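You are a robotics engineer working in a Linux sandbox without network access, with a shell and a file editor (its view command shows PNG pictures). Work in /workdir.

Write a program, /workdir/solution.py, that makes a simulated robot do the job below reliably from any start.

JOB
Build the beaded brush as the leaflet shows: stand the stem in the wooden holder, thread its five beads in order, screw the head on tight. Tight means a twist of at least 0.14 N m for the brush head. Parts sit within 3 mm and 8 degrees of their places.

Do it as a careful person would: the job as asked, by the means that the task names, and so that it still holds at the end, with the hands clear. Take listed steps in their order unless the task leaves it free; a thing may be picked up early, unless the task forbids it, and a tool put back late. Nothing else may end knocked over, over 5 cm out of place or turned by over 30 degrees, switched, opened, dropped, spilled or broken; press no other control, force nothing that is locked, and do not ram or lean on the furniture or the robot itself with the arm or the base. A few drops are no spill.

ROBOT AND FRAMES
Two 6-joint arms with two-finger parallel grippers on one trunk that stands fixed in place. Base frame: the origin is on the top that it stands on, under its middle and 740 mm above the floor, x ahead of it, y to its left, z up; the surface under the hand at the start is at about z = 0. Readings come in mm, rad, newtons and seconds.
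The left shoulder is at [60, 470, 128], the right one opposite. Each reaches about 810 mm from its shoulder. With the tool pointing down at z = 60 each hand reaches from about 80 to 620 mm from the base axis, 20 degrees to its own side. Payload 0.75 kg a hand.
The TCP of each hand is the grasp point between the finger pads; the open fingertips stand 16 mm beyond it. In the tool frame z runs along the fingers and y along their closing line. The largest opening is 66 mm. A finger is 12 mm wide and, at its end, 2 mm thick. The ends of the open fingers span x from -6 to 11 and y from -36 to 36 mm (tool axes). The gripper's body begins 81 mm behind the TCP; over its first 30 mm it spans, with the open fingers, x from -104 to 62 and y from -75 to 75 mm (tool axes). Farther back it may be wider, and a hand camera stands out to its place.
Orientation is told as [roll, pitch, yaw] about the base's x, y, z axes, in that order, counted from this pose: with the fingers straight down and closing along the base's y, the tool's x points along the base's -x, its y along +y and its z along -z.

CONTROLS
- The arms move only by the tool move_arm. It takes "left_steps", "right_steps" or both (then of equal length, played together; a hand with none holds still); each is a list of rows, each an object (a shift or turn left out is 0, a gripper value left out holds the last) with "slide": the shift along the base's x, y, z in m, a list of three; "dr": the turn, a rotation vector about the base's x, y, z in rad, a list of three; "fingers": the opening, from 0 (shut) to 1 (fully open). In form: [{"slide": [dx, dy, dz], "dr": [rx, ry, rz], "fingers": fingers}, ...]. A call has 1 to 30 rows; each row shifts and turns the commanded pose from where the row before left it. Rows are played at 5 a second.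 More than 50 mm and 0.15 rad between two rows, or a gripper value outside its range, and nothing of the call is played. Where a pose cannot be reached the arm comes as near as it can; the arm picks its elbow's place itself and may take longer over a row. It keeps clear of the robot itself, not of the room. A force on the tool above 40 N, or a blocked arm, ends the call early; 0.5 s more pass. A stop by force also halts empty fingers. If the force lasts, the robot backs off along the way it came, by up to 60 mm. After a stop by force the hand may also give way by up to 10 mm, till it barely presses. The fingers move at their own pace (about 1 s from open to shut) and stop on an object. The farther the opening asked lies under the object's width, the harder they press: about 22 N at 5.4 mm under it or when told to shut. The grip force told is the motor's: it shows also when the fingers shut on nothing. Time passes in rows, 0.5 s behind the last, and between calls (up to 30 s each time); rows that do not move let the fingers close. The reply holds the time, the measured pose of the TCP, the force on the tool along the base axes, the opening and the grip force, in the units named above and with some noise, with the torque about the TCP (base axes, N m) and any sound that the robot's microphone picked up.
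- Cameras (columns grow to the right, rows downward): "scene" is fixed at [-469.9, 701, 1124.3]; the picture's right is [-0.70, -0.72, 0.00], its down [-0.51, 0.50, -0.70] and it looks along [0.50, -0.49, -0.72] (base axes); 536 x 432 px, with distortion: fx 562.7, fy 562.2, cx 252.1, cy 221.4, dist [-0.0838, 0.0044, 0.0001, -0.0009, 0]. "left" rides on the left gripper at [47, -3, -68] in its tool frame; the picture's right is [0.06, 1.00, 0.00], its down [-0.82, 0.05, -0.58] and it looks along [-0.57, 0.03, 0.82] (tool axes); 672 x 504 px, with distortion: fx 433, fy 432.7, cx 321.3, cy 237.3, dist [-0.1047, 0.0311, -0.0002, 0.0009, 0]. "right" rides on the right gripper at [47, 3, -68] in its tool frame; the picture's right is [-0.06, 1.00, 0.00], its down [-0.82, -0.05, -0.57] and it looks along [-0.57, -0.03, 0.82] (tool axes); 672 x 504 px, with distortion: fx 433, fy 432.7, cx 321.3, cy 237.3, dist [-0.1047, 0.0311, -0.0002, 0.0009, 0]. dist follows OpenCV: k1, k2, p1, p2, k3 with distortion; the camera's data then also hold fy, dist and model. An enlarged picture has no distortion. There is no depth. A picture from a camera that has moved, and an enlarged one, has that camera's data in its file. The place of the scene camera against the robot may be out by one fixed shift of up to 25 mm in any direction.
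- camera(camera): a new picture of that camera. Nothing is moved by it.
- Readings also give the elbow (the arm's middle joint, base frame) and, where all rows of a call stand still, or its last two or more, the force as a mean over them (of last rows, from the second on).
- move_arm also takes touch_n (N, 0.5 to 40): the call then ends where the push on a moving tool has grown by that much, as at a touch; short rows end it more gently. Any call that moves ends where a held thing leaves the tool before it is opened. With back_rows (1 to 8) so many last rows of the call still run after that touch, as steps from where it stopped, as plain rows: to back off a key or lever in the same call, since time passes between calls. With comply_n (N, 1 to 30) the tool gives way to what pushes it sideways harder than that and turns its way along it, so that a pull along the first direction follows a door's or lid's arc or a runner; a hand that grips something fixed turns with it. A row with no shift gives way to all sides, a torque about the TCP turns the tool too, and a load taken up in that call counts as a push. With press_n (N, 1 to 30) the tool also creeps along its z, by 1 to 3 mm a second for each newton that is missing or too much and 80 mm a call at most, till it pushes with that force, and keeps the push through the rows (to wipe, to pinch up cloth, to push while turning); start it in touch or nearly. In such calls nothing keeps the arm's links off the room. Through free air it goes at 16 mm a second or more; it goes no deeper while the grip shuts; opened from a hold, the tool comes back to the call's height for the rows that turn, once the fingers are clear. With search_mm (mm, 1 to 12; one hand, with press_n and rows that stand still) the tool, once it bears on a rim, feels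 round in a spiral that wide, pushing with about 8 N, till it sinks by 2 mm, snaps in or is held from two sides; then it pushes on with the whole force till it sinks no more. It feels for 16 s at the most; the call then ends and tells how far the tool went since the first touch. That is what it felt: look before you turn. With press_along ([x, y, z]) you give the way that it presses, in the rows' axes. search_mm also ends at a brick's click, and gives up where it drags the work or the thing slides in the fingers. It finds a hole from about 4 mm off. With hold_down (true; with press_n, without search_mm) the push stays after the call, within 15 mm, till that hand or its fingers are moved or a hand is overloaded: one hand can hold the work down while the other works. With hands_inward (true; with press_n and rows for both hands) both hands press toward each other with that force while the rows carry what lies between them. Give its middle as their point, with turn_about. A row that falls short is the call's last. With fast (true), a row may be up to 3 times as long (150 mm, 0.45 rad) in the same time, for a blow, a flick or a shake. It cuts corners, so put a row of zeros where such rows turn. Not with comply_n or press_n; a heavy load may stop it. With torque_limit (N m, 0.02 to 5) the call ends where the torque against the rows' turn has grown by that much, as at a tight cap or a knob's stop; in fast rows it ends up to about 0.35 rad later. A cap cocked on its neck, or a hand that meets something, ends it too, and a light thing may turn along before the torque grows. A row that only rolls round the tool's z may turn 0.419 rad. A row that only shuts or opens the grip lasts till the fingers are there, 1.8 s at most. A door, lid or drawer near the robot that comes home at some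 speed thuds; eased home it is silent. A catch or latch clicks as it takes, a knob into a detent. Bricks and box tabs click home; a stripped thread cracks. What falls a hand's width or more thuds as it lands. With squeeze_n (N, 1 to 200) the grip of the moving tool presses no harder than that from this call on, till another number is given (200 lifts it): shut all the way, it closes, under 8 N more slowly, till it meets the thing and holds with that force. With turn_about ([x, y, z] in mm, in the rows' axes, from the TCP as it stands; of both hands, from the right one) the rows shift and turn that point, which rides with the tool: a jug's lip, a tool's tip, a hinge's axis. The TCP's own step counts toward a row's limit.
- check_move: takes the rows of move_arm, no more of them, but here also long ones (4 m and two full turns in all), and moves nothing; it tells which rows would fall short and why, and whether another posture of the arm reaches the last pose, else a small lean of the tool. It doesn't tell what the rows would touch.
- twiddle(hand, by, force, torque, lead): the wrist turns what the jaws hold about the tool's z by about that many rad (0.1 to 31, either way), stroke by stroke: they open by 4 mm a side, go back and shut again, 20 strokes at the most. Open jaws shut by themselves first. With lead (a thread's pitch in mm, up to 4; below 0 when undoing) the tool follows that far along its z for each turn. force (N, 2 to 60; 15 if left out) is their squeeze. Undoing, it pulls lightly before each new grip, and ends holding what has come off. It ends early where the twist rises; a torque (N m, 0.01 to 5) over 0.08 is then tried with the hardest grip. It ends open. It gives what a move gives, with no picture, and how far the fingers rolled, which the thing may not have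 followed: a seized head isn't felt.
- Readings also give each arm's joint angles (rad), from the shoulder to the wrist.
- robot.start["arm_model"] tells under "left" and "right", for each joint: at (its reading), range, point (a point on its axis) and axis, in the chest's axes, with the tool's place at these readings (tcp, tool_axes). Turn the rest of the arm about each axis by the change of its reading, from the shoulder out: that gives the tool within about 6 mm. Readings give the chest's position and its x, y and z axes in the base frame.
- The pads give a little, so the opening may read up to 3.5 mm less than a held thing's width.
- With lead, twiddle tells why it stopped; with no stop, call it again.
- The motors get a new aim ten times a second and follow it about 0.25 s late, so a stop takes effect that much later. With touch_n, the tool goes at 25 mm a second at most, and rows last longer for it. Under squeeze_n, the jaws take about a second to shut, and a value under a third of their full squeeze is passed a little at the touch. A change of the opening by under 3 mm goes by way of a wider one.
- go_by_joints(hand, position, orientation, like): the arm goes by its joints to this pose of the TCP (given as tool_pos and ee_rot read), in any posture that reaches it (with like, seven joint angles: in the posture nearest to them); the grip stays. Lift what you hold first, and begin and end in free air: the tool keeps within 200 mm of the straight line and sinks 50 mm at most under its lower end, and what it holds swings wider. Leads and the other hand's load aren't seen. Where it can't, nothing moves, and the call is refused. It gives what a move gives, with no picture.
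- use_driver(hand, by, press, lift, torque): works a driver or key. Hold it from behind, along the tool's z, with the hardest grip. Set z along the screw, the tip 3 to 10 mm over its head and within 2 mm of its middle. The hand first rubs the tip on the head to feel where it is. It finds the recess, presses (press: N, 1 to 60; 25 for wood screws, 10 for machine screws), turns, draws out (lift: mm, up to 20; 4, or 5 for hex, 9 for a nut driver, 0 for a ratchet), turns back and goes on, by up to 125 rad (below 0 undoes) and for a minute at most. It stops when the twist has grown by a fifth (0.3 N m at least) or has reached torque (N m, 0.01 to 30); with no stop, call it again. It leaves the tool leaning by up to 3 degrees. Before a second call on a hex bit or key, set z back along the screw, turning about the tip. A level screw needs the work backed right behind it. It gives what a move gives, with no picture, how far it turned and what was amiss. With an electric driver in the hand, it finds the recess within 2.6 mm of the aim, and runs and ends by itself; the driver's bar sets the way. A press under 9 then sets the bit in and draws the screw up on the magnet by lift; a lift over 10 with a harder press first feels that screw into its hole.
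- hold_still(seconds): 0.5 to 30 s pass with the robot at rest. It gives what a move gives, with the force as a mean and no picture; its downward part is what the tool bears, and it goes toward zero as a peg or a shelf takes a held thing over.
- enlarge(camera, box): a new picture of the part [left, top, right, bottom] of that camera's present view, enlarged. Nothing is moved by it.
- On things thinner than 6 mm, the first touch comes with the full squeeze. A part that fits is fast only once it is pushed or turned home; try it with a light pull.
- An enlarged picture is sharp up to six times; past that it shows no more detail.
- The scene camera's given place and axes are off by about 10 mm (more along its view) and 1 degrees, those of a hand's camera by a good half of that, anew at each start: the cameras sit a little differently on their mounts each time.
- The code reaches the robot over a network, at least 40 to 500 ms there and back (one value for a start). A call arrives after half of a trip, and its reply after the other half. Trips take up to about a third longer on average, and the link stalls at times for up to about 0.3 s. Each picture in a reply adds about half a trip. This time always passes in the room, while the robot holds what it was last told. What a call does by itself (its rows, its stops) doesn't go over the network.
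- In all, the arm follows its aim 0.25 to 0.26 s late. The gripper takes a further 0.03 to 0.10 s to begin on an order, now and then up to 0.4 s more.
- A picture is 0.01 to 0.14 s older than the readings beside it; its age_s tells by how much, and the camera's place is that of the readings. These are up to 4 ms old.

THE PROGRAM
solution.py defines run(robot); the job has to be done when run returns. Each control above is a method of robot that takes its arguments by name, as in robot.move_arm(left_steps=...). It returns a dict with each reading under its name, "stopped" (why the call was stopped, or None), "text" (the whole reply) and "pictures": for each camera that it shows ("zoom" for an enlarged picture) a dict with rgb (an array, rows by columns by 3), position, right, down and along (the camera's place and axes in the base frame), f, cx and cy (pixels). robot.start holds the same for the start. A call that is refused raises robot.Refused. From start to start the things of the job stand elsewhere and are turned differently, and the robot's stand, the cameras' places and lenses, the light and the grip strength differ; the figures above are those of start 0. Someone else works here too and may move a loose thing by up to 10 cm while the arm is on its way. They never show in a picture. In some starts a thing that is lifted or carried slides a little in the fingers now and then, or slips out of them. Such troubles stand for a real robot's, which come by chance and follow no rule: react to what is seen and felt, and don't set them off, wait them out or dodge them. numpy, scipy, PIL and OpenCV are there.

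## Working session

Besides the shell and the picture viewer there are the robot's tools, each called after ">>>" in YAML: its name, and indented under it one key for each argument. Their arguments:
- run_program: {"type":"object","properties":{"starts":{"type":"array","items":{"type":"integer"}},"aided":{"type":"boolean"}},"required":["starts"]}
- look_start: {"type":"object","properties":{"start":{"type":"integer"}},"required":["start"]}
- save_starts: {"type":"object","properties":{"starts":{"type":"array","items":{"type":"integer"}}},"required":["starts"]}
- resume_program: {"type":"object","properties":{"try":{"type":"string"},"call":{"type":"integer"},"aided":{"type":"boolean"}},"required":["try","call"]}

Start 0 reads:
time_s: 0.0
left_tool_pos: [396.4, 470.0, 236.2]
left_ee_rot: [0.002, 0.011, 0.0]
left_force: [-0.8, -0.3, 0.3]
left_ft_torque: [0.02, -0.06, 0.0]
left_gripper_width: 65.9
left_finger_force: 0.2
left_joint angles: [0.0, -0.07, 0.0, 1.627, -0.002, 1.597, 0.0]
left_elbow: [99.2, 470.0, 431.0]
right_tool_pos: [336.5, -343.5, 240.9]
right_ee_rot: [-0.003, 0.007, 0.002]
right_force: [-0.8, -0.6, -0.6]
right_ft_torque: [-0.01, -0.01, 0.0]
right_gripper_width: 65.9
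right_finger_force: 0.1
right_joint angles: [0.429, -0.176, 0.0, 1.724, 0.0, 1.602, 0.426]
right_elbow: [65.0, -467.0, 434.1]
chest position: [-0.1, 0.1, 128.0]
chest axes: [[1.0, -0.0004, 0.0], [0.0004, 1.0, 0.0], [0.0, 0.0, 1.0]]
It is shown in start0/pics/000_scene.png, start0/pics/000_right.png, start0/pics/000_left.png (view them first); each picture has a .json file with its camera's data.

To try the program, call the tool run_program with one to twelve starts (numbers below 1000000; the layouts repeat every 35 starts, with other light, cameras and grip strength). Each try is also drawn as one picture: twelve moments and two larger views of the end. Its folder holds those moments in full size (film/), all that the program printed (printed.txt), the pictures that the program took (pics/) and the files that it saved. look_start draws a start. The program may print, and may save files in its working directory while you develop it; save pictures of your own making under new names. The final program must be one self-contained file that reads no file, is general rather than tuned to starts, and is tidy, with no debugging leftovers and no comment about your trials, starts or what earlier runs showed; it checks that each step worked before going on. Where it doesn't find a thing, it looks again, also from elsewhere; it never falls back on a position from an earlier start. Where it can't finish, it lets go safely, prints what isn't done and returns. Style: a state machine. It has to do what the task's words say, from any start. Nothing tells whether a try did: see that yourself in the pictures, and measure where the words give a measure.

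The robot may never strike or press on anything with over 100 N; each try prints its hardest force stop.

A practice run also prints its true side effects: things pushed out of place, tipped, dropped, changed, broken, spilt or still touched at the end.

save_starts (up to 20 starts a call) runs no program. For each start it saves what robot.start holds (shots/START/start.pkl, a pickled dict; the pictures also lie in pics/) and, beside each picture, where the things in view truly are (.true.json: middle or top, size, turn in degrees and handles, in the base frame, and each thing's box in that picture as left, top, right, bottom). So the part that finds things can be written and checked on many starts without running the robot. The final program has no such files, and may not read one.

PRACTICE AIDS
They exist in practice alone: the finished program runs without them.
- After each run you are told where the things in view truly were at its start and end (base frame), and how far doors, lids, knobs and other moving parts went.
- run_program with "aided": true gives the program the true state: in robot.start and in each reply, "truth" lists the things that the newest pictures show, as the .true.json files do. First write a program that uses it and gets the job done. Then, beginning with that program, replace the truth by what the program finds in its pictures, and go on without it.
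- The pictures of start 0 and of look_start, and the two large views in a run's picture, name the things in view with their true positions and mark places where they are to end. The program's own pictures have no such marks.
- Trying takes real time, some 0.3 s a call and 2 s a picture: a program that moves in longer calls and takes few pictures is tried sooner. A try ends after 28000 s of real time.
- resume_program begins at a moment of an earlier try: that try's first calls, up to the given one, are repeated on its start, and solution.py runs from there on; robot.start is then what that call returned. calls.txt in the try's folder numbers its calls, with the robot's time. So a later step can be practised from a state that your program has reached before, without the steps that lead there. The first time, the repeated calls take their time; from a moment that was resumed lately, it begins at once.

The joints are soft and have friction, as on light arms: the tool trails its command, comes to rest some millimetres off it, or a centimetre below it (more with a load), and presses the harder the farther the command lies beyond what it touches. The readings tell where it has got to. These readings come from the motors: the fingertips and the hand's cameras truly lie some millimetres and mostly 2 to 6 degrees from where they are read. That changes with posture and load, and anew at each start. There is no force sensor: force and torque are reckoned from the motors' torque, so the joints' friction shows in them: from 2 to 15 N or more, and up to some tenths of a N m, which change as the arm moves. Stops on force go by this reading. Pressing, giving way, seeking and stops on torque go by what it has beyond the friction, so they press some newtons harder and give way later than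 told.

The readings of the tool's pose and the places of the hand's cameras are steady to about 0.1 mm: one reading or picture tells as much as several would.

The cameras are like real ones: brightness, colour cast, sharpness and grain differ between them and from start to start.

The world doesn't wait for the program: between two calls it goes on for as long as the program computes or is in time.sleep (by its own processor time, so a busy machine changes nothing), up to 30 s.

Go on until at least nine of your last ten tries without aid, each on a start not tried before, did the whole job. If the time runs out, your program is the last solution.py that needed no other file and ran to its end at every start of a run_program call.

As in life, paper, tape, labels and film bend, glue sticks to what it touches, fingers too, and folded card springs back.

```bash
cd /workdir; ls -laR . | head -50; cat start0/pics/*.json; nproc; python3 -c "import cv2, scipy, numpy; print(cv2.__version__, scipy.__version__, numpy.__version__)"
```

```text
.:
total 16
drwxr-xr-x  4 agent agent 4096 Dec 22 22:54 .
drwxr-xr-x 22 root  root  4096 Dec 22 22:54 ..
drwxr-xr-x  2 agent agent 4096 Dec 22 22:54 pics
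drwxr-xr-x  3 agent agent 4096 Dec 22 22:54 start0

./pics:
total 8
drwxr-xr-x 2 agent agent 4096 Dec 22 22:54 .
drwxr-xr-x 4 agent agent 4096 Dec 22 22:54 ..

./start0:
total 12
drwxr-xr-x 3 agent agent 4096 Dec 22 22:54 .
drwxr-xr-x 4 agent agent 4096 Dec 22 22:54 ..
drwxr-xr-x 2 agent agent 4096 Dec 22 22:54 pics

./start0/pics:
total 1116
drwxr-xr-x 2 agent agent   4096 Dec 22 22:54 .
drwxr-xr-x 3 agent agent   4096 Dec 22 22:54 ..
-rw-r--r-- 1 agent agent    273 Jan  1  1970 000_left.json
-rw-r--r-- 1 agent agent 400245 Jan  1  1970 000_left.png
-rw-r--r-- 1 agent agent    275 Jan  1  1970 000_right.json
-rw-r--r-- 1 agent agent 346254 Jan  1  1970 000_right.png
-rw-r--r-- 1 agent agent    276 Jan  1  1970 000_scene.json
-rw-r--r-- 1 agent agent 371452 Jan  1  1970 000_scene.png
{"position": [350.0, 466.6, 304.5], "right": [-0.059, 0.9982, 0.0017], "down": [0.8226, 0.0476, 0.5667], "along": [0.5656, 0.0348, -0.8239], "f": 433.0, "cx": 321.3, "cy": 237.3, "fy": 432.7, "dist": [-0.1047, 0.0311, -0.0002, 0.0009, 0], "model": "radial", "age_s": 0.126}{"position": [289.8, -340.6, 310.0], "right": [0.0591, 0.9983, -0.004], "down": [0.8206, -0.0463, 0.5695], "along": [0.5684, -0.037, -0.8219], "f": 433.0, "cx": 321.3, "cy": 237.3, "fy": 432.7, "dist": [-0.1047, 0.0311, -0.0002, 0.0009, 0], "model": "radial", "age_s": 0.113}{"position": [-469.9, 701.0, 1124.3], "right": [-0.6982, -0.7159, 0.0], "down": [-0.5119, 0.4993, -0.699], "along": [0.5004, -0.4881, -0.7151], "f": 562.7, "cx": 252.1, "cy": 221.4, "fy": 562.2, "dist": [-0.0838, 0.0044, 0.0001, -0.0009, 0], "model": "radial", "age_s": 0.118}2
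4.12.0 1.16.1 2.3.5
```

View /workdir/start0/pics/000_scene.png

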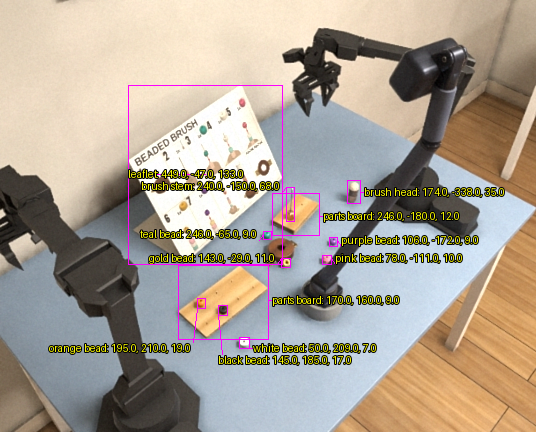

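View /workdir/start0/pics/000_right.png

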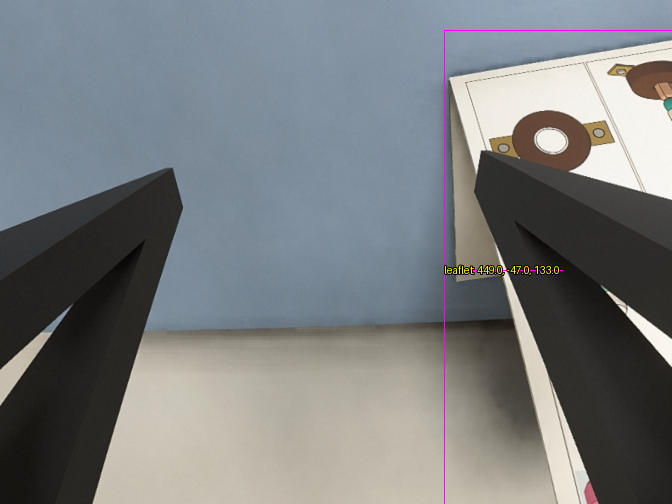

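View /workdir/start0/pics/000_left.png

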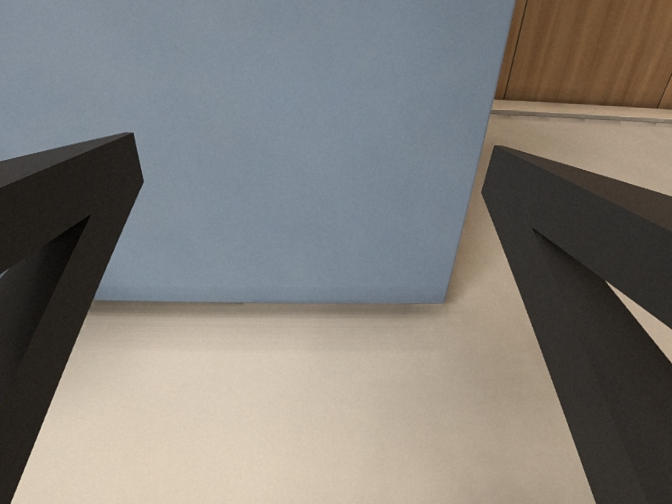

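>>> save_starts:
  starts: [0,1,2,3,4,5,6,7,8,9,10,11,12,13,14,15,16,17,18,19]

```text
shots/0: start.pkl, pics/000_scene.true.json, pics/000_right.true.json, pics/000_left.true.json
shots/1: start.pkl, pics/000_scene.true.json, pics/000_right.true.json, pics/000_left.true.json
shots/2: start.pkl, pics/000_scene.true.json, pics/000_right.true.json, pics/000_left.true.json
shots/3: start.pkl, pics/000_scene.true.json, pics/000_right.true.json, pics/000_left.true.json
shots/4: start.pkl, pics/000_scene.true.json, pics/000_right.true.json, pics/000_left.true.json
shots/5: start.pkl, pics/000_scene.true.json, pics/000_right.true.json, pics/000_left.true.json
shots/6: start.pkl, pics/000_scene.true.json, pics/000_right.true.json, pics/000_left.true.json
shots/7: start.pkl, pics/000_scene.true.json, pics/000_right.true.json, pics/000_left.true.json
shots/8: start.pkl, pics/000_scene.true.json, pics/000_right.true.json, pics/000_left.true.json
shots/9: start.pkl, pics/000_scene.true.json, pics/000_right.true.json, pics/000_left.true.json
shots/10: start.pkl, pics/000_scene.true.json, pics/000_right.true.json, pics/000_left.true.json
shots/11: start.pkl, pics/000_scene.true.json, pics/000_right.true.json, pics/000_left.true.json
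shots/12: start.pkl, pics/000_scene.true.json, pics/000_right.true.json, pics/000_left.true.json
shots/13: start.pkl, pics/000_scene.true.json, pics/000_right.true.json, pics/000_left.true.json
shots/14: start.pkl, pics/000_scene.true.json, pics/000_right.true.json, pics/000_left.true.json
shots/15: start.pkl, pics/000_scene.true.json, pics/000_right.true.json, pics/000_left.true.json
shots/16: start.pkl, pics/000_scene.true.json, pics/000_right.true.json, pics/000_left.true.json
shots/17: start.pkl, pics/000_scene.true.json, pics/000_right.true.json, pics/000_left.true.json
shots/18: start.pkl, pics/000_scene.true.json, pics/000_right.true.json, pics/000_left.true.json
shots/19: start.pkl, pics/000_scene.true.json, pics/000_right.true.json, pics/000_left.true.json
```

>>> look_start:
  start: 1

```text
time_s: 0.0
left_tool_pos: [287.5, 43.1, 262.4]
left_ee_rot: [0.012, 0.007, -0.002]
left_force: [-0.3, 0.1, -0.6]
left_ft_torque: [-0.02, -0.05, -0.01]
left_gripper_width: 66.1
left_finger_force: 0.1
left_joint angles: [1.082, 0.548, 0.0, 0.651, 0.0, 1.957, 1.079]
left_elbow: [156.9, 287.1, 353.0]
right_tool_pos: [319.9, -269.9, 275.5]
right_ee_rot: [-0.005, 0.007, 0.002]
right_force: [0.1, 0.5, 0.3]
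right_ft_torque: [-0.01, 0.01, 0.01]
right_gripper_width: 66.1
right_finger_force: 0.2
right_joint angles: [0.656, -0.089, 0.0, 1.515, 0.0, 1.724, 0.654]
right_elbow: [86.0, -450.0, 432.0]
chest position: [-0.0, -0.0, 127.9]
chest axes: [[1.0, -0.0004, 0.0], [0.0004, 1.0, 0.0], [0.0, 0.0, 1.0]]
pictures: runs/002_start1/pics/000_scene.png, runs/002_start1/pics/000_right.png, runs/002_start1/pics/000_left.png
```

>>> save_starts:
  starts: [20,21,22,23,24,25,26,27,28,29,30,31,32,33,34,35,36,37,38,39]

```text
shots/20: start.pkl, pics/000_scene.true.json, pics/000_right.true.json, pics/000_left.true.json
shots/21: start.pkl, pics/000_scene.true.json, pics/000_right.true.json, pics/000_left.true.json
shots/22: start.pkl, pics/000_scene.true.json, pics/000_right.true.json, pics/000_left.true.json
shots/23: start.pkl, pics/000_scene.true.json, pics/000_right.true.json, pics/000_left.true.json
shots/24: start.pkl, pics/000_scene.true.json, pics/000_right.true.json, pics/000_left.true.json
shots/25: start.pkl, pics/000_scene.true.json, pics/000_right.true.json, pics/000_left.true.json
shots/26: start.pkl, pics/000_scene.true.json, pics/000_right.true.json, pics/000_left.true.json
shots/27: start.pkl, pics/000_scene.true.json, pics/000_right.true.json, pics/000_left.true.json
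shots/28: start.pkl, pics/000_scene.true.json, pics/000_right.true.json, pics/000_left.true.json
shots/29: start.pkl, pics/000_scene.true.json, pics/000_right.true.json, pics/000_left.true.json
shots/30: start.pkl, pics/000_scene.true.json, pics/000_right.true.json, pics/000_left.true.json
shots/31: start.pkl, pics/000_scene.true.json, pics/000_right.true.json, pics/000_left.true.json
shots/32: start.pkl, pics/000_scene.true.json, pics/000_right.true.json, pics/000_left.true.json
shots/33: start.pkl, pics/000_scene.true.json, pics/000_right.true.json, pics/000_left.true.json
shots/34: start.pkl, pics/000_scene.true.json, pics/000_right.true.json, pics/000_left.true.json
shots/35: start.pkl, pics/000_scene.true.json, pics/000_right.true.json, pics/000_left.true.json
shots/36: start.pkl, pics/000_scene.true.json, pics/000_right.true.json, pics/000_left.true.json
shots/37: start.pkl, pics/000_scene.true.json, pics/000_right.true.json, pics/000_left.true.json
shots/38: start.pkl, pics/000_scene.true.json, pics/000_right.true.json, pics/000_left.true.json
shots/39: start.pkl, pics/000_scene.true.json, pics/000_right.true.json, pics/000_left.true.json
```

```bash
cd /workdir; ls shots/0 shots/0/pics; cat shots/0/pics/000_scene.true.json; python3 -c "
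import pickle
d=pickle.load(open('shots/0/start.pkl','rb'))
for k,v in d.items():
    if k=='pictures':
        for c,p in v.items(): print(c,{a:(b if a!='rgb' else b.shape) for a,b in p.items()})
    else: print(k,repr(v))
"
```

```text
shots/0:
pics
start.pkl

shots/0/pics:
000_left.json
000_left.png
000_left.true.json
000_right.json
000_right.png
000_right.true.json
000_scene.json
000_scene.png
000_scene.true.json
{"time_s": 0.0, "things": [{"name": "brush stem", "centre": [240.0, -150.0, 68.0], "size": [18.0, 21.0, 124.0], "yaw": -80.0, "tilt": 0, "foot_top_z": [6.0, 130.0], "box": [286, 187, 294, 221]}, {"name": "teal bead", "centre": [246.0, -65.0, 9.0], "size": [21.0, 21.0, 18.0], "yaw": 41.0, "tilt": 0, "foot_top_z": [0.0, 18.0], "box": [263, 231, 271, 239]}, {"name": "white bead", "centre": [50.0, 209.0, 7.0], "size": [22.0, 22.0, 13.0], "yaw": 92.0, "tilt": 0, "foot_top_z": [0.0, 13.0], "box": [239, 337, 249, 348]}, {"name": "pink bead", "centre": [78.0, -111.0, 10.0], "size": [23.0, 23.0, 20.0], "yaw": -174.0, "tilt": 0, "foot_top_z": [0.0, 20.0], "box": [322, 255, 331, 264]}, {"name": "gold bead", "centre": [143.0, -29.0, 11.0], "size": [22.0, 22.0, 12.0], "yaw": -158.0, "tilt": 41, "foot_top_z": [-4.0, 25.0], "box": [281, 258, 290, 267]}, {"name": "purple bead", "centre": [106.0, -172.0, 9.0], "size": [21.0, 21.0, 18.0], "yaw": 105.0, "tilt": 0, "foot_top_z": [0.0, 18.0], "box": [329, 237, 337, 246]}, {"name": "brush head", "centre": [174.0, -338.0, 35.0], "size": [30.0, 30.0, 69.0], "yaw": 41.0, "tilt": 0, "foot_top_z": [0.0, 69.0], "box": [347, 180, 360, 203]}, {"name": "parts board", "centre": [246.0, -180.0, 12.0], "size": [130.0, 70.0, 24.0], "yaw": -80.0, "tilt": 0, "foot_top_z": [0.0, 24.0], "box": [272, 193, 319, 235]}, {"name": "leaflet", "centre":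 [449.0, -47.0, 133.0], "size": [420.0, 193.0, 265.0], "yaw": -83.0, "tilt": 0, "foot_top_z": [0.0, 265.0], "box": [128, 85, 282, 264]}, {"name": "orange bead", "centre": [195.0, 210.0, 19.0], "size": [21.0, 21.0, 18.0], "yaw": -90.0, "tilt": 0, "foot_top_z": [10.0, 28.0], "box": [197, 298, 205, 308]}, {"name": "black bead", "centre": [145.0, 185.0, 17.0], "size": [22.0, 22.0, 13.0], "yaw": -90.0, "tilt": 0, "foot_top_z": [10.0, 23.0], "box": [218, 305, 227, 315]}, {"name": "parts board", "centre": [170.0, 160.0, 9.0], "size": [200.0, 100.0, 17.0], "yaw": -90.0, "tilt": 0, "foot_top_z": [0.0, 17.0], "box": [178, 265, 268, 339]}]}stopped None
text 'time_s: 0.0\nleft_tool_pos: [396.4, 470.0, 236.2]\nleft_ee_rot: [0.002, 0.011, 0.0]\nleft_force: [-0.8, -0.3, 0.3]\nleft_ft_torque: [0.02, -0.06, 0.0]\nleft_gripper_width: 65.9\nleft_finger_force: 0.2\nleft_joint angles: [0.0, -0.07, 0.0, 1.627, -0.002, 1.597, 0.0]\nleft_elbow: [99.2, 470.0, 431.0]\nright_tool_pos: [336.5, -343.5, 240.9]\nright_ee_rot: [-0.003, 0.007, 0.002]\nright_force: [-0.8, -0.6, -0.6]\nright_ft_torque: [-0.01, -0.01, 0.0]\nright_gripper_width: 65.9\nright_finger_force: 0.1\nright_joint angles: [0.429, -0.176, 0.0, 1.724, 0.0, 1.602, 0.426]\nright_elbow: [65.0, -467.0, 434.1]\nchest position: [-0.1, 0.1, 128.0]\nchest axes: [[1.0, -0.0004, 0.0], [0.0004, 1.0, 0.0], [0.0, 0.0, 1.0]]'
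time_s 0.0
left_tool_pos [396.4, 470.0, 236.2]
left_ee_rot [0.002, 0.011, 0.0]
left_force [-0.8, -0.3, 0.3]
left_ft_torque [0.02, -0.06, 0.0]
left_gripper_width 65.9
left_finger_force 0.2
left_joint angles [0.0, -0.07, 0.0, 1.627, -0.002, 1.597, 0.0]
left_elbow [99.2, 470.0, 431.0]
right_tool_pos [336.5, -343.5, 240.9]
right_ee_rot [-0.003, 0.007, 0.002]
right_force [-0.8, -0.6, -0.6]
right_ft_torque [-0.01, -0.01, 0.0]
right_gripper_width 65.9
right_finger_force 0.1
right_joint angles [0.429, -0.176, 0.0, 1.724, 0.0, 1.602, 0.426]
right_elbow [65.0, -467.0, 434.1]
chest position [-0.1, 0.1, 128.0]
chest axes [[1.0, -0.0004, 0.0], [0.0004, 1.0, 0.0], [0.0, 0.0, 1.0]]
scene {'position': array([-469.9,  701. , 1124.3]), 'right': array([-0.6982, -0.7159,  0.    ]), 'down': array([-0.5119,  0.4993, -0.699 ]), 'along': array([ 0.5004, -0.4881, -0.7151]), 'f': 562.7, 'cx': 252.1, 'cy': 221.4, 'fy': 562.2, 'dist': array([-0.0838,  0.0044,  0.0001, -0.0009,  0.    ]), 'model': 'radial', 'age_s': 0.118, 'rgb': (432, 536, 3)}
right {'position': array([ 289.8, -340.6,  310. ]), 'right': array([ 0.0591,  0.9983, -0.004 ]), 'down': array([ 0.8206, -0.0463,  0.5695]), 'along': array([ 0.5684, -0.037 , -0.8219]), 'f': 433.0, 'cx': 321.3, 'cy': 237.3, 'fy': 432.7, 'dist': array([-0.1047,  0.0311, -0.0002,  0.0009,  0.    ]), 'model': 'radial', 'age_s': 0.113, 'rgb': (504, 672, 3)}
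left {'position': array([350. , 466.6, 304.5]), 'right': array([-0.059 ,  0.9982,  0.0017]), 'down': array([0.8226, 0.0476, 0.5667]), 'along': array([ 0.5656,  0.0348, -0.8239]), 'f': 433.0, 'cx': 321.3, 'cy': 237.3, 'fy': 432.7, 'dist': array([-0.1047,  0.0311, -0.0002,  0.0009,  0.    ]), 'model': 'radial', 'age_s': 0.126, 'rgb': (504, 672, 3)}
arm_model {'left': {'at': [0.0007, -0.07016, 0.0, 1.62665, -0.0014, 1.59628, 0.00017], 'range': [[-3.05433, 3.05433], [-1.81514, 1.22173], [0.0, 0.0], [0.03491, 3.10669], [-3.05433, 3.05433], [-1.8326, 2.19911], [-3.05433, 3.05433]], 'point': [[60.0, 470.0, -48.0], [60.0, 470.0, 0.0], [60.0, 470.0, 0.0], [98.4, 470.0, 303.5], [298.4, 469.8, 306.3], [398.3, 469.7, 307.8], [397.2, 469.9, 203.0]], 'axis': [[0.0, 0.0, -1.0], [0.0008, 1.0, 0.0], [0.0, 0.0, 0.0], [0.0008, 1.0, 0.0], [-0.9999, 0.0008, -0.0144], [0.0007, 1.0, 0.0015], [0.0111, -0.0015, 0.9999]], 'slides': [False, False, False, False, False, False, False], 'tcp': [396.2, 470.0, 108.1], 'tool_axes': [[-0.9999, -0.0003, 0.0103], [-0.0003, 1.0, 0.0015], [-0.0103, 0.0015, -0.9999]]}, 'right': {'at': [0.429, -0.1761, 0.0, 1.72491, 0.00052, 1.60151, 0.42656], 'range': [[-3.05433, 3.05433], [-1.81514, 1.22173], [0.0, 0.0], [0.03491, 3.10669], [-3.05433, 3.05433], [-1.8326, 2.19911], [-3.05433, 3.05433]], 'point': [[60.0, -470.0, -48.0], [60.0, -470.0, 0.0], [60.0, -470.0, 0.0], [65.5, -467.5, 305.8], [247.4, -384.3, 310.2], [338.3, -342.7, 312.4], [337.4, -343.1, 207.7]], 'axis': [[0.0, 0.0, 1.0], [-0.4159, 0.9094, 0.0], [0.0, 0.0, 0.0], [-0.4159, 0.9094, 0.0], [0.9092, 0.4158, 0.022], [-0.4159, 0.9094, 0.0006], [-0.0081, -0.0031, -1.0]], 'slides': [False, False, False, False, False, False, False], 'tcp': [336.7, -343.3, 112.7], 'tool_axes': [[-1.0, -0.0016, 0.0073], [-0.0016,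 1.0, -0.0031], [-0.0073, -0.0031, -1.0]]}}
```

View /workdir/runs/002_start1/pics/000_scene.png

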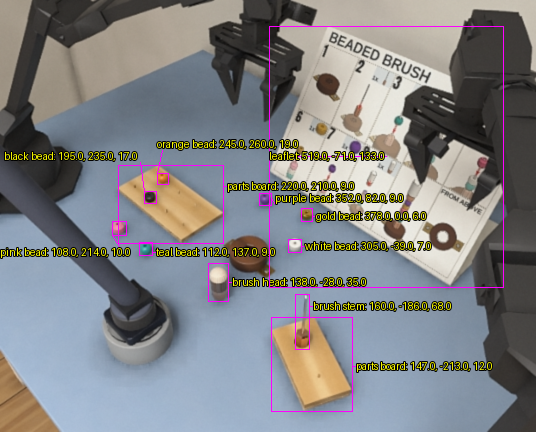

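```bash
cd /workdir; mkdir -p work; cat > work/sheet.py <<'E'
import sys,cv2,numpy as np
def sheet(files,out,cols=3,scale=1.0,labels=None):
    ims=[]
    for i,f in enumerate(files):
        im=cv2.imread(f) if isinstance(f,str) else f.copy()
        if scale!=1: im=cv2.resize(im,None,fx=scale,fy=scale,interpolation=cv2.INTER_AREA if scale<1 else cv2.INTER_CUBIC)
        cv2.putText(im,str(labels[i]) if labels else (f[-28:] if isinstance(f,str) else str(i)),(4,14),cv2.FONT_HERSHEY_SIMPLEX,0.45,(0,0,255),1)
        ims.append(im)
    h=max(i.shape[0] for i in ims);w=max(i.shape[1] for i in ims)
    rows=(len(ims)+cols-1)//cols
    S=np.zeros((rows*h,cols*w,3),np.uint8)
    for i,im in enumerate(ims):
        S[(i//cols)*h:(i//cols)*h+im.shape[0],(i%cols)*w:(i%cols)*w+im.shape[1]]=im
    cv2.imwrite(out,S)
if __name__=='__main__':
    sheet(sys.argv[4:],sys.argv[1],int(sys.argv[2]),float(sys.argv[3]))
E
python3 work/sheet.py work/s0.png 3 1 $(for i in 0 1 2 3 4 5 6 7 8; do echo shots/$i/pics/000_scene.png; done)
python3 - <<'E'
import json,pickle
for s in range(40):
    d=pickle.load(open(f'shots/{s}/start.pkl','rb'))
    sc=d['pictures']['scene']
    print(s,'cam',sc['position'],sc['rgb'].shape,sc['f'],'L',d['left_tool_pos'],'R',d['right_tool_pos'],d['chest position'])
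E
```

```text
0 cam [-469.9  701.  1124.3] (432, 536, 3) 562.7 L [396.4, 470.0, 236.2] R [336.5, -343.5, 240.9] [-0.1, 0.1, 128.0]
1 cam [-206.9 -445.1  715.6] (432, 536, 3) 552.7 L [287.5, 43.1, 262.4] R [319.9, -269.9, 275.5] [-0.0, -0.0, 127.9]
2 cam [-225.4  487.9  810. ] (432, 536, 3) 552.7 L [307.1, 176.8, 256.8] R [287.5, -39.3, 264.6] [0.1, 0.0, 128.0]
3 cam [-287.6  378.5  656.8] (432, 536, 3) 563.6 L [339.9, 100.0, 216.1] R [335.7, -250.5, 276.7] [-0.0, -0.1, 127.9]
4 cam [-257.1 -575.3  764.7] (432, 536, 3) 545.2 L [395.5, 470.5, 203.8] R [245.0, -374.0, 323.2] [0.0, 0.0, 128.2]
5 cam [ -69.1 -147.2  929.4] (432, 536, 3) 465.3 L [289.7, 11.0, 216.0] R [331.9, -254.8, 256.5] [-0.1, -0.0, 128.2]
6 cam [-455.6  946.2  800.4] (432, 536, 3) 563.6 L [395.8, 469.7, 204.6] R [286.0, -304.7, 335.7] [-0.2, 0.1, 128.1]
7 cam [-339.4 -303.6  746.3] (432, 536, 3) 534.2 L [372.8, 190.1, 216.9] R [315.6, -159.9, 217.7] [0.0, 0.0, 128.1]
8 cam [-600.7 -747.6  869.6] (432, 536, 3) 563.6 L [396.7, 469.9, 270.0] R [352.1, -428.3, 275.4] [-0.0, -0.2, 127.9]
9 cam [-588.7  519.   740.8] (432, 536, 3) 563.6 L [352.8, 34.5, 214.9] R [341.8, -413.8, 278.3] [0.0, 0.1, 127.8]
10 cam [-347.   841.2  914.5] (432, 536, 3) 563.6 L [396.6, 469.6, 258.5] R [341.2, -399.9, 263.2] [-0.0, 0.1, 128.1]
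11 cam [-536.3 -477.5 1373.3] (432, 536, 3) 563.6 L [336.0, 356.0, 288.1] R [353.2, -31.2, 215.1] [-0.1, 0.2, 127.8]
12 cam [-192.1  540.6  686.5] (432, 536, 3) 471.5 L [290.4, 6.3, 214.9] R [301.4, -290.3, 316.9] [0.0, -0.2, 128.1]
13 cam [-195.6  445.5  732.3] (432, 536, 3) 511.9 L [350.2, 54.7, 216.2] R [336.9, -247.7, 272.8] [0.1, -0.0, 128.0]
14 cam [-227.6  665.9  790.6] (432, 536, 3) 421.0 L [395.5, 470.8, 204.7] R [358.6, -393.8, 311.6] [0.1, 0.1, 128.0]
15 cam [-373.9  585.5  689.6] (432, 536, 3) 563.6 L [396.2, 470.6, 204.6] R [306.5, -285.3, 312.6] [-0.1, 0.2, 127.9]
16 cam [-403.6  578.3  777.9] (432, 536, 3) 563.6 L [397.0, 470.4, 294.2] R [331.6, -344.0, 299.0] [0.0, 0.0, 128.1]
17 cam [ 44.8 528.1 917.4] (432, 536, 3) 519.0 L [396.6, 470.3, 266.1] R [333.6, -360.9, 271.1] [-0.0, 0.0, 128.1]
18 cam [-232.8  537.3  729.2] (432, 536, 3) 481.1 L [352.4, 40.0, 215.6] R [276.3, -221.4, 304.6] [0.2, 0.1, 128.1]
19 cam [-307.  -491.8  633.4] (432, 536, 3) 563.6 L [290.1, 4.5, 214.7] R [296.6, -295.3, 287.6] [-0.1, 0.1, 128.1]
20 cam [ 8.000e-01 -8.133e+02  5.553e+02] (432, 536, 3) 529.5 L [290.0, -8.1, 218.2] R [333.7, -449.5, 267.2] [0.0, -0.1, 128.1]
21 cam [-95.1 307.  763.5] (432, 536, 3) 534.5 L [290.3, -3.5, 214.3] R [378.9, -422.9, 261.9] [-0.1, 0.0, 128.1]
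22 cam [-485.9 -487.8 1055.6] (432, 536, 3) 563.6 L [322.9, 145.5, 217.1] R [330.9, -126.9, 217.2] [-0.0, 0.0, 127.9]
23 cam [ -95.9 -182.3  896.2] (432, 536, 3) 494.1 L [290.2, 0.2, 214.9] R [312.2, -278.8, 333.6] [0.1, -0.1, 128.0]
24 cam [-196.   735.2 1019.3] (432, 536, 3) 563.6 L [374.2, 187.7, 216.8] R [275.6, -91.2, 264.5] [-0.2, 0.1, 128.0]
25 cam [  40.2 -306.4  931.5] (432, 536, 3) 542.0 L [289.7, 14.3, 216.1] R [392.3, -364.7, 270.4] [0.1, -0.0, 128.0]
26 cam [-317.2  410.9  870.7] (432, 536, 3) 563.6 L [396.8, 470.3, 286.7] R [249.3, -372.5, 292.2] [0.1, 0.1, 128.0]
27 cam [-225.2 -520.1  711.3] (432, 536, 3) 548.0 L [290.4, -4.3, 214.8] R [287.7, -402.7, 287.0] [0.0, 0.0, 128.0]
28 cam [-157.3 -436.5  832.9] (432, 536, 3) 477.8 L [395.9, 469.4, 204.9] R [286.8, -304.6, 348.3] [-0.0, -0.0, 128.1]
29 cam [-264.7  336.2  811.6] (432, 536, 3) 456.7 L [325.8, 139.7, 216.7] R [343.5, -87.8, 239.1] [-0.1, 0.1, 127.9]
30 cam [-362.3  865.  1012.3] (432, 536, 3) 563.6 L [395.9, 471.0, 237.9] R [305.1, -474.8, 243.2] [-0.1, -0.1, 128.0]
31 cam [-258.5  651.7  752.6] (432, 536, 3) 443.2 L [396.6, 469.9, 248.7] R [321.5, -472.9, 253.3] [0.0, -0.2, 128.1]
32 cam [-178.7 -523.6  784.3] (432, 536, 3) 558.1 L [395.3, 469.7, 203.8] R [340.7, -443.1, 322.2] [-0.0, -0.1, 128.0]
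33 cam [-252.6 -534.4  590.7] (432, 536, 3) 511.5 L [290.5, -4.7, 215.5] R [315.1, -275.2, 306.5] [-0.0, -0.0, 127.9]
34 cam [-300.5  403.8  736.7] (432, 536, 3) 485.0 L [289.7, 13.7, 214.9] R [310.6, -345.3, 317.0] [0.0, 0.1, 128.0]
35 cam [-435.8  490.3 1032.5] (432, 536, 3) 563.6 L [290.0, 5.8, 215.3] R [289.6, -302.4, 295.1] [-0.1, 0.0, 128.0]
36 cam [-291.5  482.2  567.6] (432, 536, 3) 547.5 L [351.8, 45.2, 215.1] R [402.8, -268.2, 217.6] [0.1, -0.1, 128.1]
37 cam [-235.1  557.9  746.7] (432, 536, 3) 552.0 L [358.9, 215.5, 217.5] R [347.3, -66.9, 215.3] [-0.2, 0.1, 128.0]
38 cam [-203.7  347.8  745.3] (432, 536, 3) 563.6 L [351.7, 46.4, 214.9] R [380.1, -249.2, 217.2] [0.0, -0.1, 128.2]
39 cam [-422.9 -553.1  669.9] (432, 536, 3) 563.6 L [395.3, 470.8, 204.0] R [275.9, -386.0, 316.3] [0.0, -0.0, 128.1]
```

View /workdir/work/s0.png

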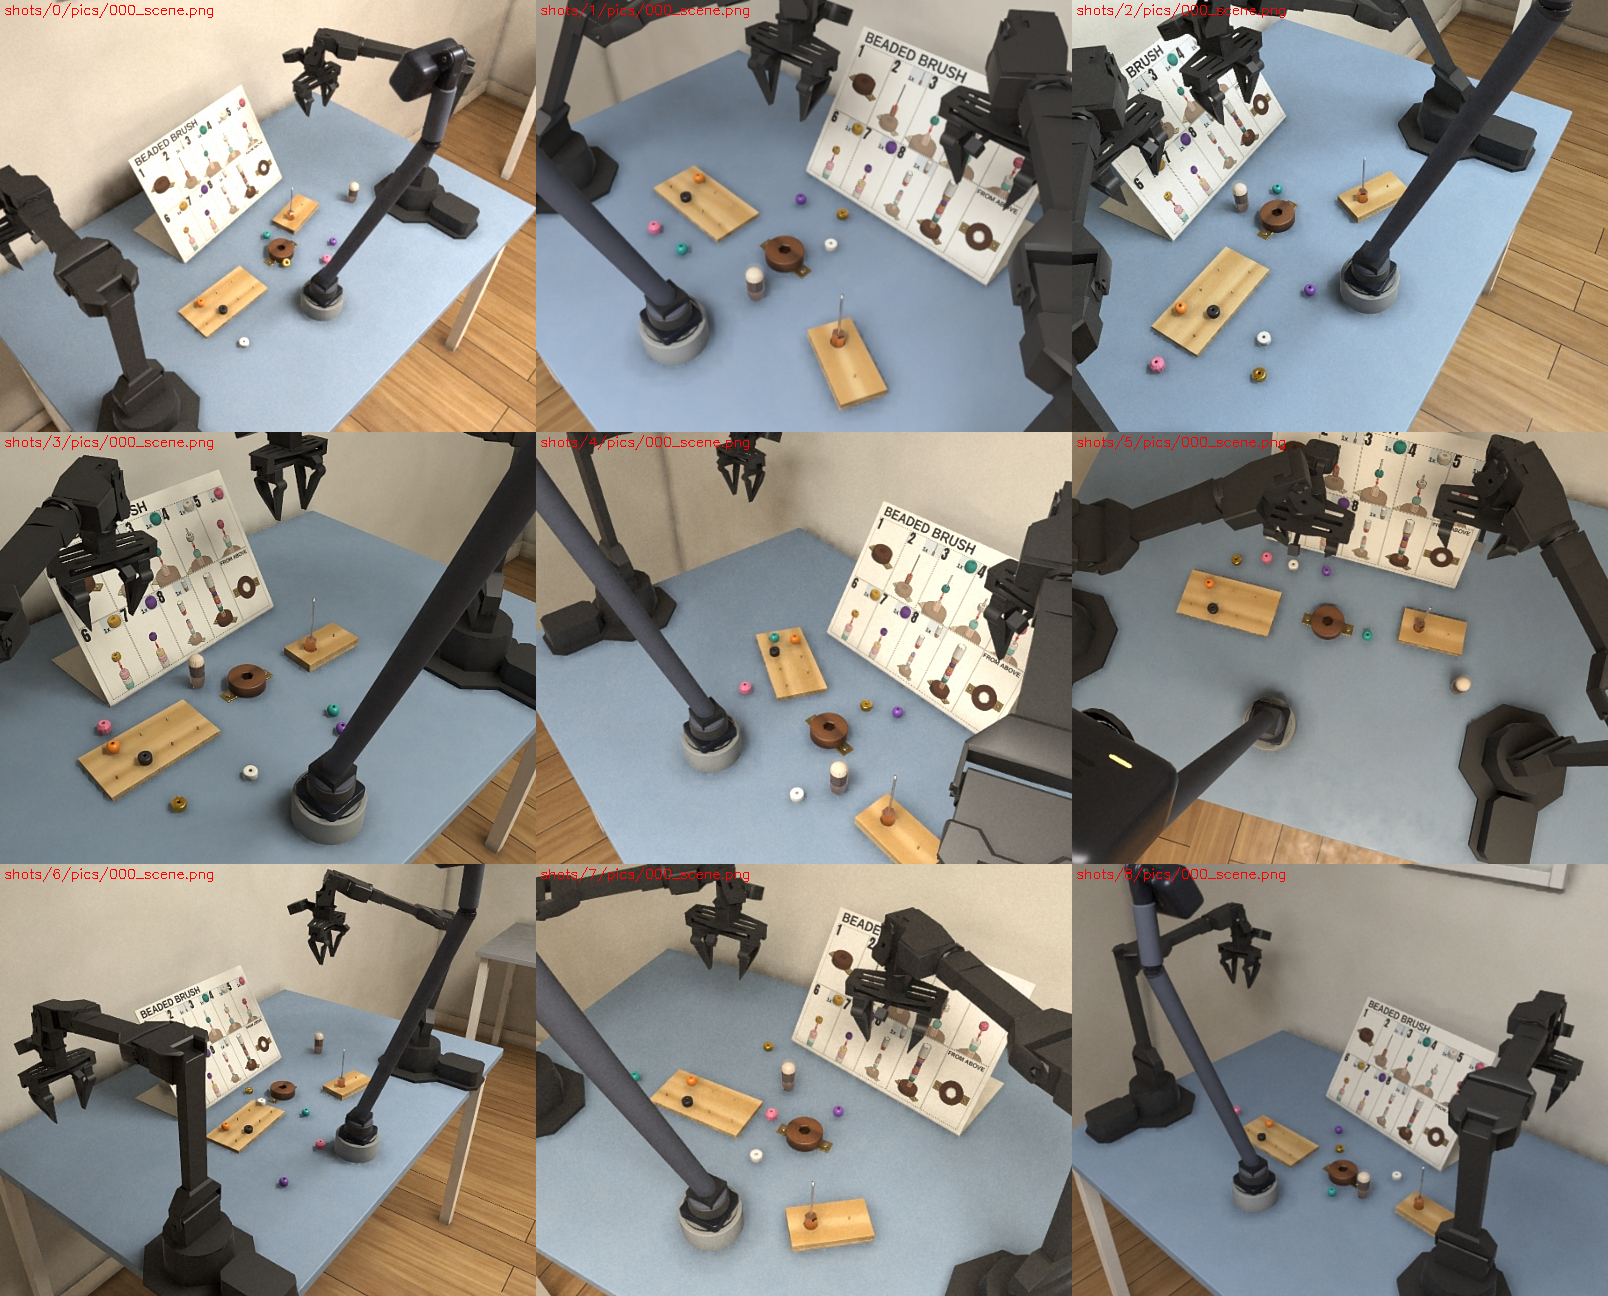

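```bash
cd /workdir; python3 - <<'E'
import json,pickle
for s in range(40):
    T={}
    for c in ['scene','left','right']:
        for t in json.load(open(f'shots/{s}/pics/000_{c}.true.json'))['things']:
            T[(t['name'],tuple(t['size']))]=t
    out=[]
    for k in sorted(T):
        t=T[k]
        n=t['name'].replace(' bead','').replace('brush ','').replace('parts board','brd')
        ex=''
        if 'bead' not in t['name'] and n!='head': ex=f" y{t['yaw']:.0f}"
        if t['tilt']: ex+=f" TILT{t['tilt']}"
        out.append(f"{n}({t['centre'][0]:.0f},{t['centre'][1]:.0f},{t['centre'][2]:.0f}{ex})")
    print(s,' '.join(out))
S=set()
for s in range(40):
    for t in json.load(open(f'shots/{s}/pics/000_scene.true.json'))['things']:
        S.add((t['name'],tuple(t['size']),tuple(sorted(t.keys()))))
for x in sorted(S): print(x)
E
python3 work/sheet.py work/s1.png 4 0.8 $(for i in $(seq 9 24); do echo shots/$i/pics/000_scene.png; done)
```

```text
0 black(145,185,17) head(174,-338,35) stem(240,-150,68 y-80) gold(143,-29,11 TILT41) leaflet(449,-47,133 y-83) orange(195,210,19) brd(246,-180,12 y-80) brd(170,160,9 y-90) pink(78,-111,10) purple(106,-172,9) teal(246,-65,9) white(50,209,7)
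1 black(195,235,17) head(138,-28,35) stem(160,-186,68 y-115) gold(378,0,6) leaflet(519,-71,133 y-90) orange(245,260,19) brd(147,-213,12 y-115) brd(220,210,9 y-90) pink(108,214,10) purple(352,82,9) teal(112,137,9) white(305,-39,7)
2 black(195,185,17) head(306,-38,35) stem(110,-169,68 y-115) gold(66,232,6) leaflet(478,-104,133 y-86) orange(245,210,19) brd(97,-196,12 y-115) brd(220,160,9 y-90) pink(212,306,10) purple(84,60,9) teal(275,-112,9) white(97,177,7)
3 black(245,135,17) head(339,-37,35) stem(263,-244,68 y-93) gold(149,144,6) leaflet(508,-92,133 y-85) orange(295,160,19) brd(262,-274,12 y-93) brd(270,110,9 y-90) pink(351,144,10) purple(91,-135,9) teal(129,-157,9) white(124,32,7)
4 black(231,130,17) head(114,-199,35) stem(128,-296,68 y-90) gold(278,-93,6) leaflet(472,-83,133 y-87) orange(286,133,19) brd(128,-326,12 y-90) brd(244,97,9 y-113) pink(126,85,10) purple(310,-144,9) teal(256,165,19) white(54,-168,7)
5 black(195,185,17) head(167,-332,35) stem(268,-230,68 y-89) gold(317,177,6) leaflet(477,-79,133 y-91) orange(245,210,19) brd(268,-260,12 y-89) brd(220,160,9 y-90) pink(337,114,10) purple(341,-17,9) teal(226,-134,9) white(337,55,7)
6 black(237,104,17) head(333,-364,35) stem(162,-207,68 y-101) gold(357,-52,6) leaflet(491,-53,133 y-89) orange(285,131,19) brd(156,-237,12 y-101) pink(71,44,10) purple(63,203,9) teal(173,-51,9) white(286,-13,17)
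7 black(195,185,17) head(333,37,35) stem(63,-144,68 y-54) gold(424,133,6) leaflet(512,-126,133 y-104) orange(245,210,19) brd(80,-168,12 y-54) brd(220,160,9 y-90) pink(247,28,10) purple(314,-81,9) teal(209,328,9) white(148,5,7)
8 head(159,-176,35) stem(197,-296,68 y-93) gold(248,-33,6) leaflet(469,-69,133 y-99) orange(195,160,19) brd(196,-326,12 y-93) pink(186,279,10) purple(304,17,9) teal(116,-122,9) white(257,-197,7)
9 black(295,135,17) head(252,-124,35) stem(357,-278,68 y-76) gold(147,-64,6) leaflet(592,2,133 y-84) orange(345,160,19) brd(364,-307,12 y-76) brd(320,110,9 y-90) pink(380,-144,10) purple(237,-62,9) teal(126,187,9) white(389,-24,7)
10 black(245,135,17) head(380,-229,35) stem(204,-279,68 y-112) gold(206,-136,6) leaflet(576,-109,133 y-79) orange(295,160,19) brd(193,-306,12 y-112) pink(143,-33,10) purple(330,-192,9) teal(149,69,9) white(198,-84,7)
11 head(151,-20,35) stem(237,6,68 y-56) gold(366,-37,6) leaflet(574,63,133 y-100) orange(171,305,19) brd(253,-19,12 y-56) brd(134,263,9 y-105) pink(250,196,10) teal(209,120,9) white(200,380,7 TILT180)
12 black(145,135,17) head(216,-38,35) stem(106,-268,68 y-125) gold(85,260,6) leaflet(372,-68,133 y-89) orange(195,160,19) brd(89,-292,12 y-125) brd(170,110,9 y-90) pink(316,175,10) purple(74,-65,9) teal(98,-130,9) white(227,-231,7)
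13 black(195,185,17) head(130,-261,35) stem(225,-255,68 y-56) gold(301,151,6) leaflet(498,-166,133 y-99) orange(245,210,19) brd(242,-279,12 y-56) brd(220,160,9 y-90) pink(74,-93,10) purple(323,64,9) teal(242,-162,9) white(68,159,7)
14 head(152,-52,35) stem(57,-252,68 y-88) gold(261,-154,6) leaflet(426,-67,133 y-90) orange(195,160,19) brd(58,-282,12 y-88) pink(64,91,10) purple(203,50,19) teal(165,256,9) white(290,-30,7)
15 black(195,185,17) head(175,-224,35) stem(123,-197,68 y-93) gold(122,42,6) leaflet(465,-113,133 y-87) orange(245,210,19) brd(122,-227,12 y-93) brd(220,160,9 y-90) pink(100,-8,10) purple(320,143,9) teal(108,89,9) white(314,1,7)
16 head(154,-186,35) stem(37,-262,68 y-68) gold(247,-275,6) leaflet(430,-76,133 y-84) brd(49,-290,12 y-68) pink(156,302,10) purple(52,136,9) teal(260,-36,9)
17 black(245,135,17) head(301,-406,35) stem(296,-217,68 y-87) gold(187,-24,6) orange(295,160,19) brd(297,-247,12 y-87) pink(317,-146,11 TILT90) purple(163,166,9) teal(209,-230,9) white(153,-91,7)
18 black(195,185,17) head(284,-319,35) stem(191,-227,68 y-107) gold(180,368,6) leaflet(511,-49,133 y-95) orange(245,210,19) brd(182,-256,12 y-107) brd(220,160,9 y-90) pink(57,228,10) purple(277,-126,9) teal(265,24,9) white(150,6,7)
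19 black(145,135,17) head(110,-140,35) stem(186,-290,68 y-76) gold(239,-23,6) leaflet(393,-182,133 y-94) orange(195,160,19) brd(194,-319,12 y-76) brd(170,110,9 y-90) pink(-9,91,10) purple(221,243,9) teal(29,-185,9) white(365,84,7)
20 black(246,179,17) head(205,-253,35) stem(329,-268,68 y-63) gold(203,-97,6) leaflet(564,-196,133 y-78) orange(302,181,19) brd(343,-295,12 y-63) brd(259,146,9 y-114) pink(304,-168,10) purple(275,101,19) teal(364,-59,9) white(189,-45,7)
21 black(195,185,17) head(195,-123,35) stem(104,-213,68 y-69) gold(202,-189,6) leaflet(443,-59,133 y-85) orange(245,210,19) brd(115,-241,12 y-69) brd(220,160,9 y-90) pink(138,40,10) purple(129,-74,9) teal(65,-94,9) white(291,2,7)
22 black(207,159,17) head(121,-104,35) stem(262,-188,68 y-87) leaflet(474,-67,133 y-95) orange(258,182,19) brd(264,-218,12 y-87) brd(230,133,9 y-93) pink(311,-22,10) purple(268,36,19) teal(140,-47,9) white(18,312,7)
23 black(245,135,17) head(134,-294,15 TILT90) stem(236,-270,68 y-69) gold(165,221,6) leaflet(518,-42,133 y-83) orange(295,160,19) brd(247,-298,12 y-69) brd(270,110,9 y-90) pink(294,-4,10 TILT180) purple(334,-159,9) teal(142,2,9) white(341,-99,7)
24 black(195,235,17) head(192,57,35) stem(280,-166,68 y-92) gold(107,173,6) leaflet(466,-107,133 y-100) brd(278,-196,12 y-92) brd(220,210,9 y-90) pink(60,70,10) purple(74,297,9) teal(128,-41,9) white(300,-76,7)
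25 black(245,135,17) head(230,-35,35) stem(231,-239,68 y-67) gold(410,-220,6) leaflet(563,-167,133 y-84) orange(295,160,19) brd(243,-267,12 y-67) brd(270,110,9 y-90) pink(110,-43,10) purple(183,-153,9) teal(470,90,9) white(339,-32,7)
26 head(204,-180,35) stem(315,-253,68 y-90) gold(166,16,6) orange(320,150,19) brd(315,-283,12 y-90) pink(171,224,10) purple(370,-30,9 TILT180) teal(125,-114,9) white(99,-48,7)
27 black(145,135,17) head(168,-17,18 TILT77) stem(173,-285,68 y-122) gold(236,-151,6) leaflet(449,-217,133 y-94) orange(195,160,19) brd(157,-310,12 y-122) brd(170,110,9 y-90) pink(254,114,10) purple(9,-99,9) teal(263,27,9) white(292,-73,7)
28 black(195,185,17) head(215,-217,15 TILT90) stem(143,-226,68 y-95) gold(317,-4,6) leaflet(505,-99,133 y-90) orange(245,210,19) brd(141,-256,12 y-95) brd(220,160,9 y-90) pink(89,-54,10) purple(133,-63,9) teal(353,114,9) white(116,88,7)
29 black(145,235,17) head(243,-127,35) stem(59,-159,68 y-68) gold(73,141,6) leaflet(433,-121,133 y-93) orange(195,260,19) brd(70,-187,12 y-68) brd(170,210,9 y-90) pink(-23,105,10) purple(92,67,9) teal(262,14,9) white(8,179,7)
30 black(195,185,17) head(322,10,15 TILT90) stem(258,-256,68 y-94) gold(261,-125,6) orange(245,210,19) brd(255,-286,12 y-94) brd(220,160,9 y-90) pink(108,156,10) purple(63,-54,9) teal(340,-38,9) white(133,-212,7)
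31 black(245,135,17) head(166,-38,35) stem(205,-298,68 y-74) gold(131,-125,6) orange(295,160,19) brd(214,-327,12 y-74) pink(223,-173,10) purple(369,-138,9) teal(115,-63,9) white(79,43,7)
32 black(295,135,17) head(281,-145,35) stem(457,-211,68 y-118) gold(162,-59,6) orange(345,160,19) brd(443,-237,12 y-118) brd(320,110,9 y-90) pink(479,-59,10) purple(424,29,9) teal(395,-105,9) white(312,-196,7)
33 black(145,135,17) head(65,-28,15 TILT90) stem(228,-294,68 y-91) gold(194,290,6) leaflet(474,-88,133 y-98) orange(195,160,19) brd(227,-324,12 y-91) brd(170,110,9 y-90) purple(271,56,9) teal(20,224,9) white(259,-215,7)
34 black(145,135,17) head(265,-216,35) stem(78,-215,68 y-72) gold(76,204,6) leaflet(451,-198,133 y-88) orange(195,160,19) brd(87,-244,12 y-72) brd(170,110,9 y-90) pink(84,-120,10) purple(301,163,9) teal(264,-64,9) white(295,-18,7)
35 black(145,185,17) head(174,-338,35) stem(240,-150,68 y-80) gold(143,-29,11 TILT41) leaflet(449,-47,133 y-83) orange(195,210,19) brd(246,-180,12 y-80) brd(170,160,9 y-90) pink(78,-111,10) purple(106,-172,9) teal(246,-65,9) white(50,209,7)
36 black(195,235,17) head(138,-28,35) stem(160,-186,68 y-115) gold(378,0,6) leaflet(519,-71,133 y-90) orange(245,260,19) brd(147,-213,12 y-115) brd(220,210,9 y-90) pink(108,214,10) purple(352,82,9) teal(112,137,9) white(305,-39,7)
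37 black(195,185,17) head(306,-38,35) stem(110,-169,68 y-115) gold(66,232,6) leaflet(478,-104,133 y-86) orange(245,210,19) brd(97,-196,12 y-115) brd(220,160,9 y-90) pink(212,306,10) purple(84,60,9) teal(275,-112,9) white(97,177,7)
38 black(245,135,17) head(339,-37,35) stem(263,-244,68 y-93) gold(149,144,6) leaflet(508,-92,133 y-85) orange(295,160,19) brd(262,-274,12 y-93) brd(270,110,9 y-90) pink(351,144,10) purple(91,-135,9) teal(129,-157,9) white(124,32,7)
39 black(231,130,17) head(114,-199,35) stem(128,-296,68 y-90) gold(278,-93,6) leaflet(472,-82,133 y-87) orange(286,134,19) brd(129,-326,12 y-90) brd(244,97,9 y-113) pink(126,85,10) purple(310,-143,9) teal(256,165,19) white(54,-168,7)
('black bead', (22.0, 22.0, 13.0), ('box', 'centre', 'foot_top_z', 'name', 'size', 'tilt', 'yaw'))
('brush head', (30.0, 30.0, 69.0), ('box', 'centre', 'foot_top_z', 'name', 'size', 'tilt', 'yaw'))
('brush stem', (18.0, 21.0, 124.0), ('box', 'centre', 'foot_top_z', 'name', 'size', 'tilt', 'yaw'))
('gold bead', (22.0, 22.0, 12.0), ('box', 'centre', 'foot_top_z', 'name', 'size', 'tilt', 'yaw'))
('leaflet', (420.0, 193.0, 265.0), ('box', 'centre', 'foot_top_z', 'name', 'size', 'tilt', 'yaw'))
('orange bead', (21.0, 21.0, 18.0), ('box', 'centre', 'foot_top_z', 'name', 'size', 'tilt', 'yaw'))
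('parts board', (130.0, 70.0, 24.0), ('box', 'centre', 'foot_top_z', 'name', 'size', 'tilt', 'yaw'))
('parts board', (200.0, 100.0, 17.0), ('box', 'centre', 'foot_top_z', 'name', 'size', 'tilt', 'yaw'))
('pink bead', (23.0, 23.0, 20.0), ('box', 'centre', 'foot_top_z', 'name', 'size', 'tilt', 'yaw'))
('purple bead', (21.0, 21.0, 18.0), ('box', 'centre', 'foot_top_z', 'name', 'size', 'tilt', 'yaw'))
('teal bead', (21.0, 21.0, 18.0), ('box', 'centre', 'foot_top_z', 'name', 'size', 'tilt', 'yaw'))
('white bead', (22.0, 22.0, 13.0), ('box', 'centre', 'foot_top_z', 'name', 'size', 'tilt', 'yaw'))
```

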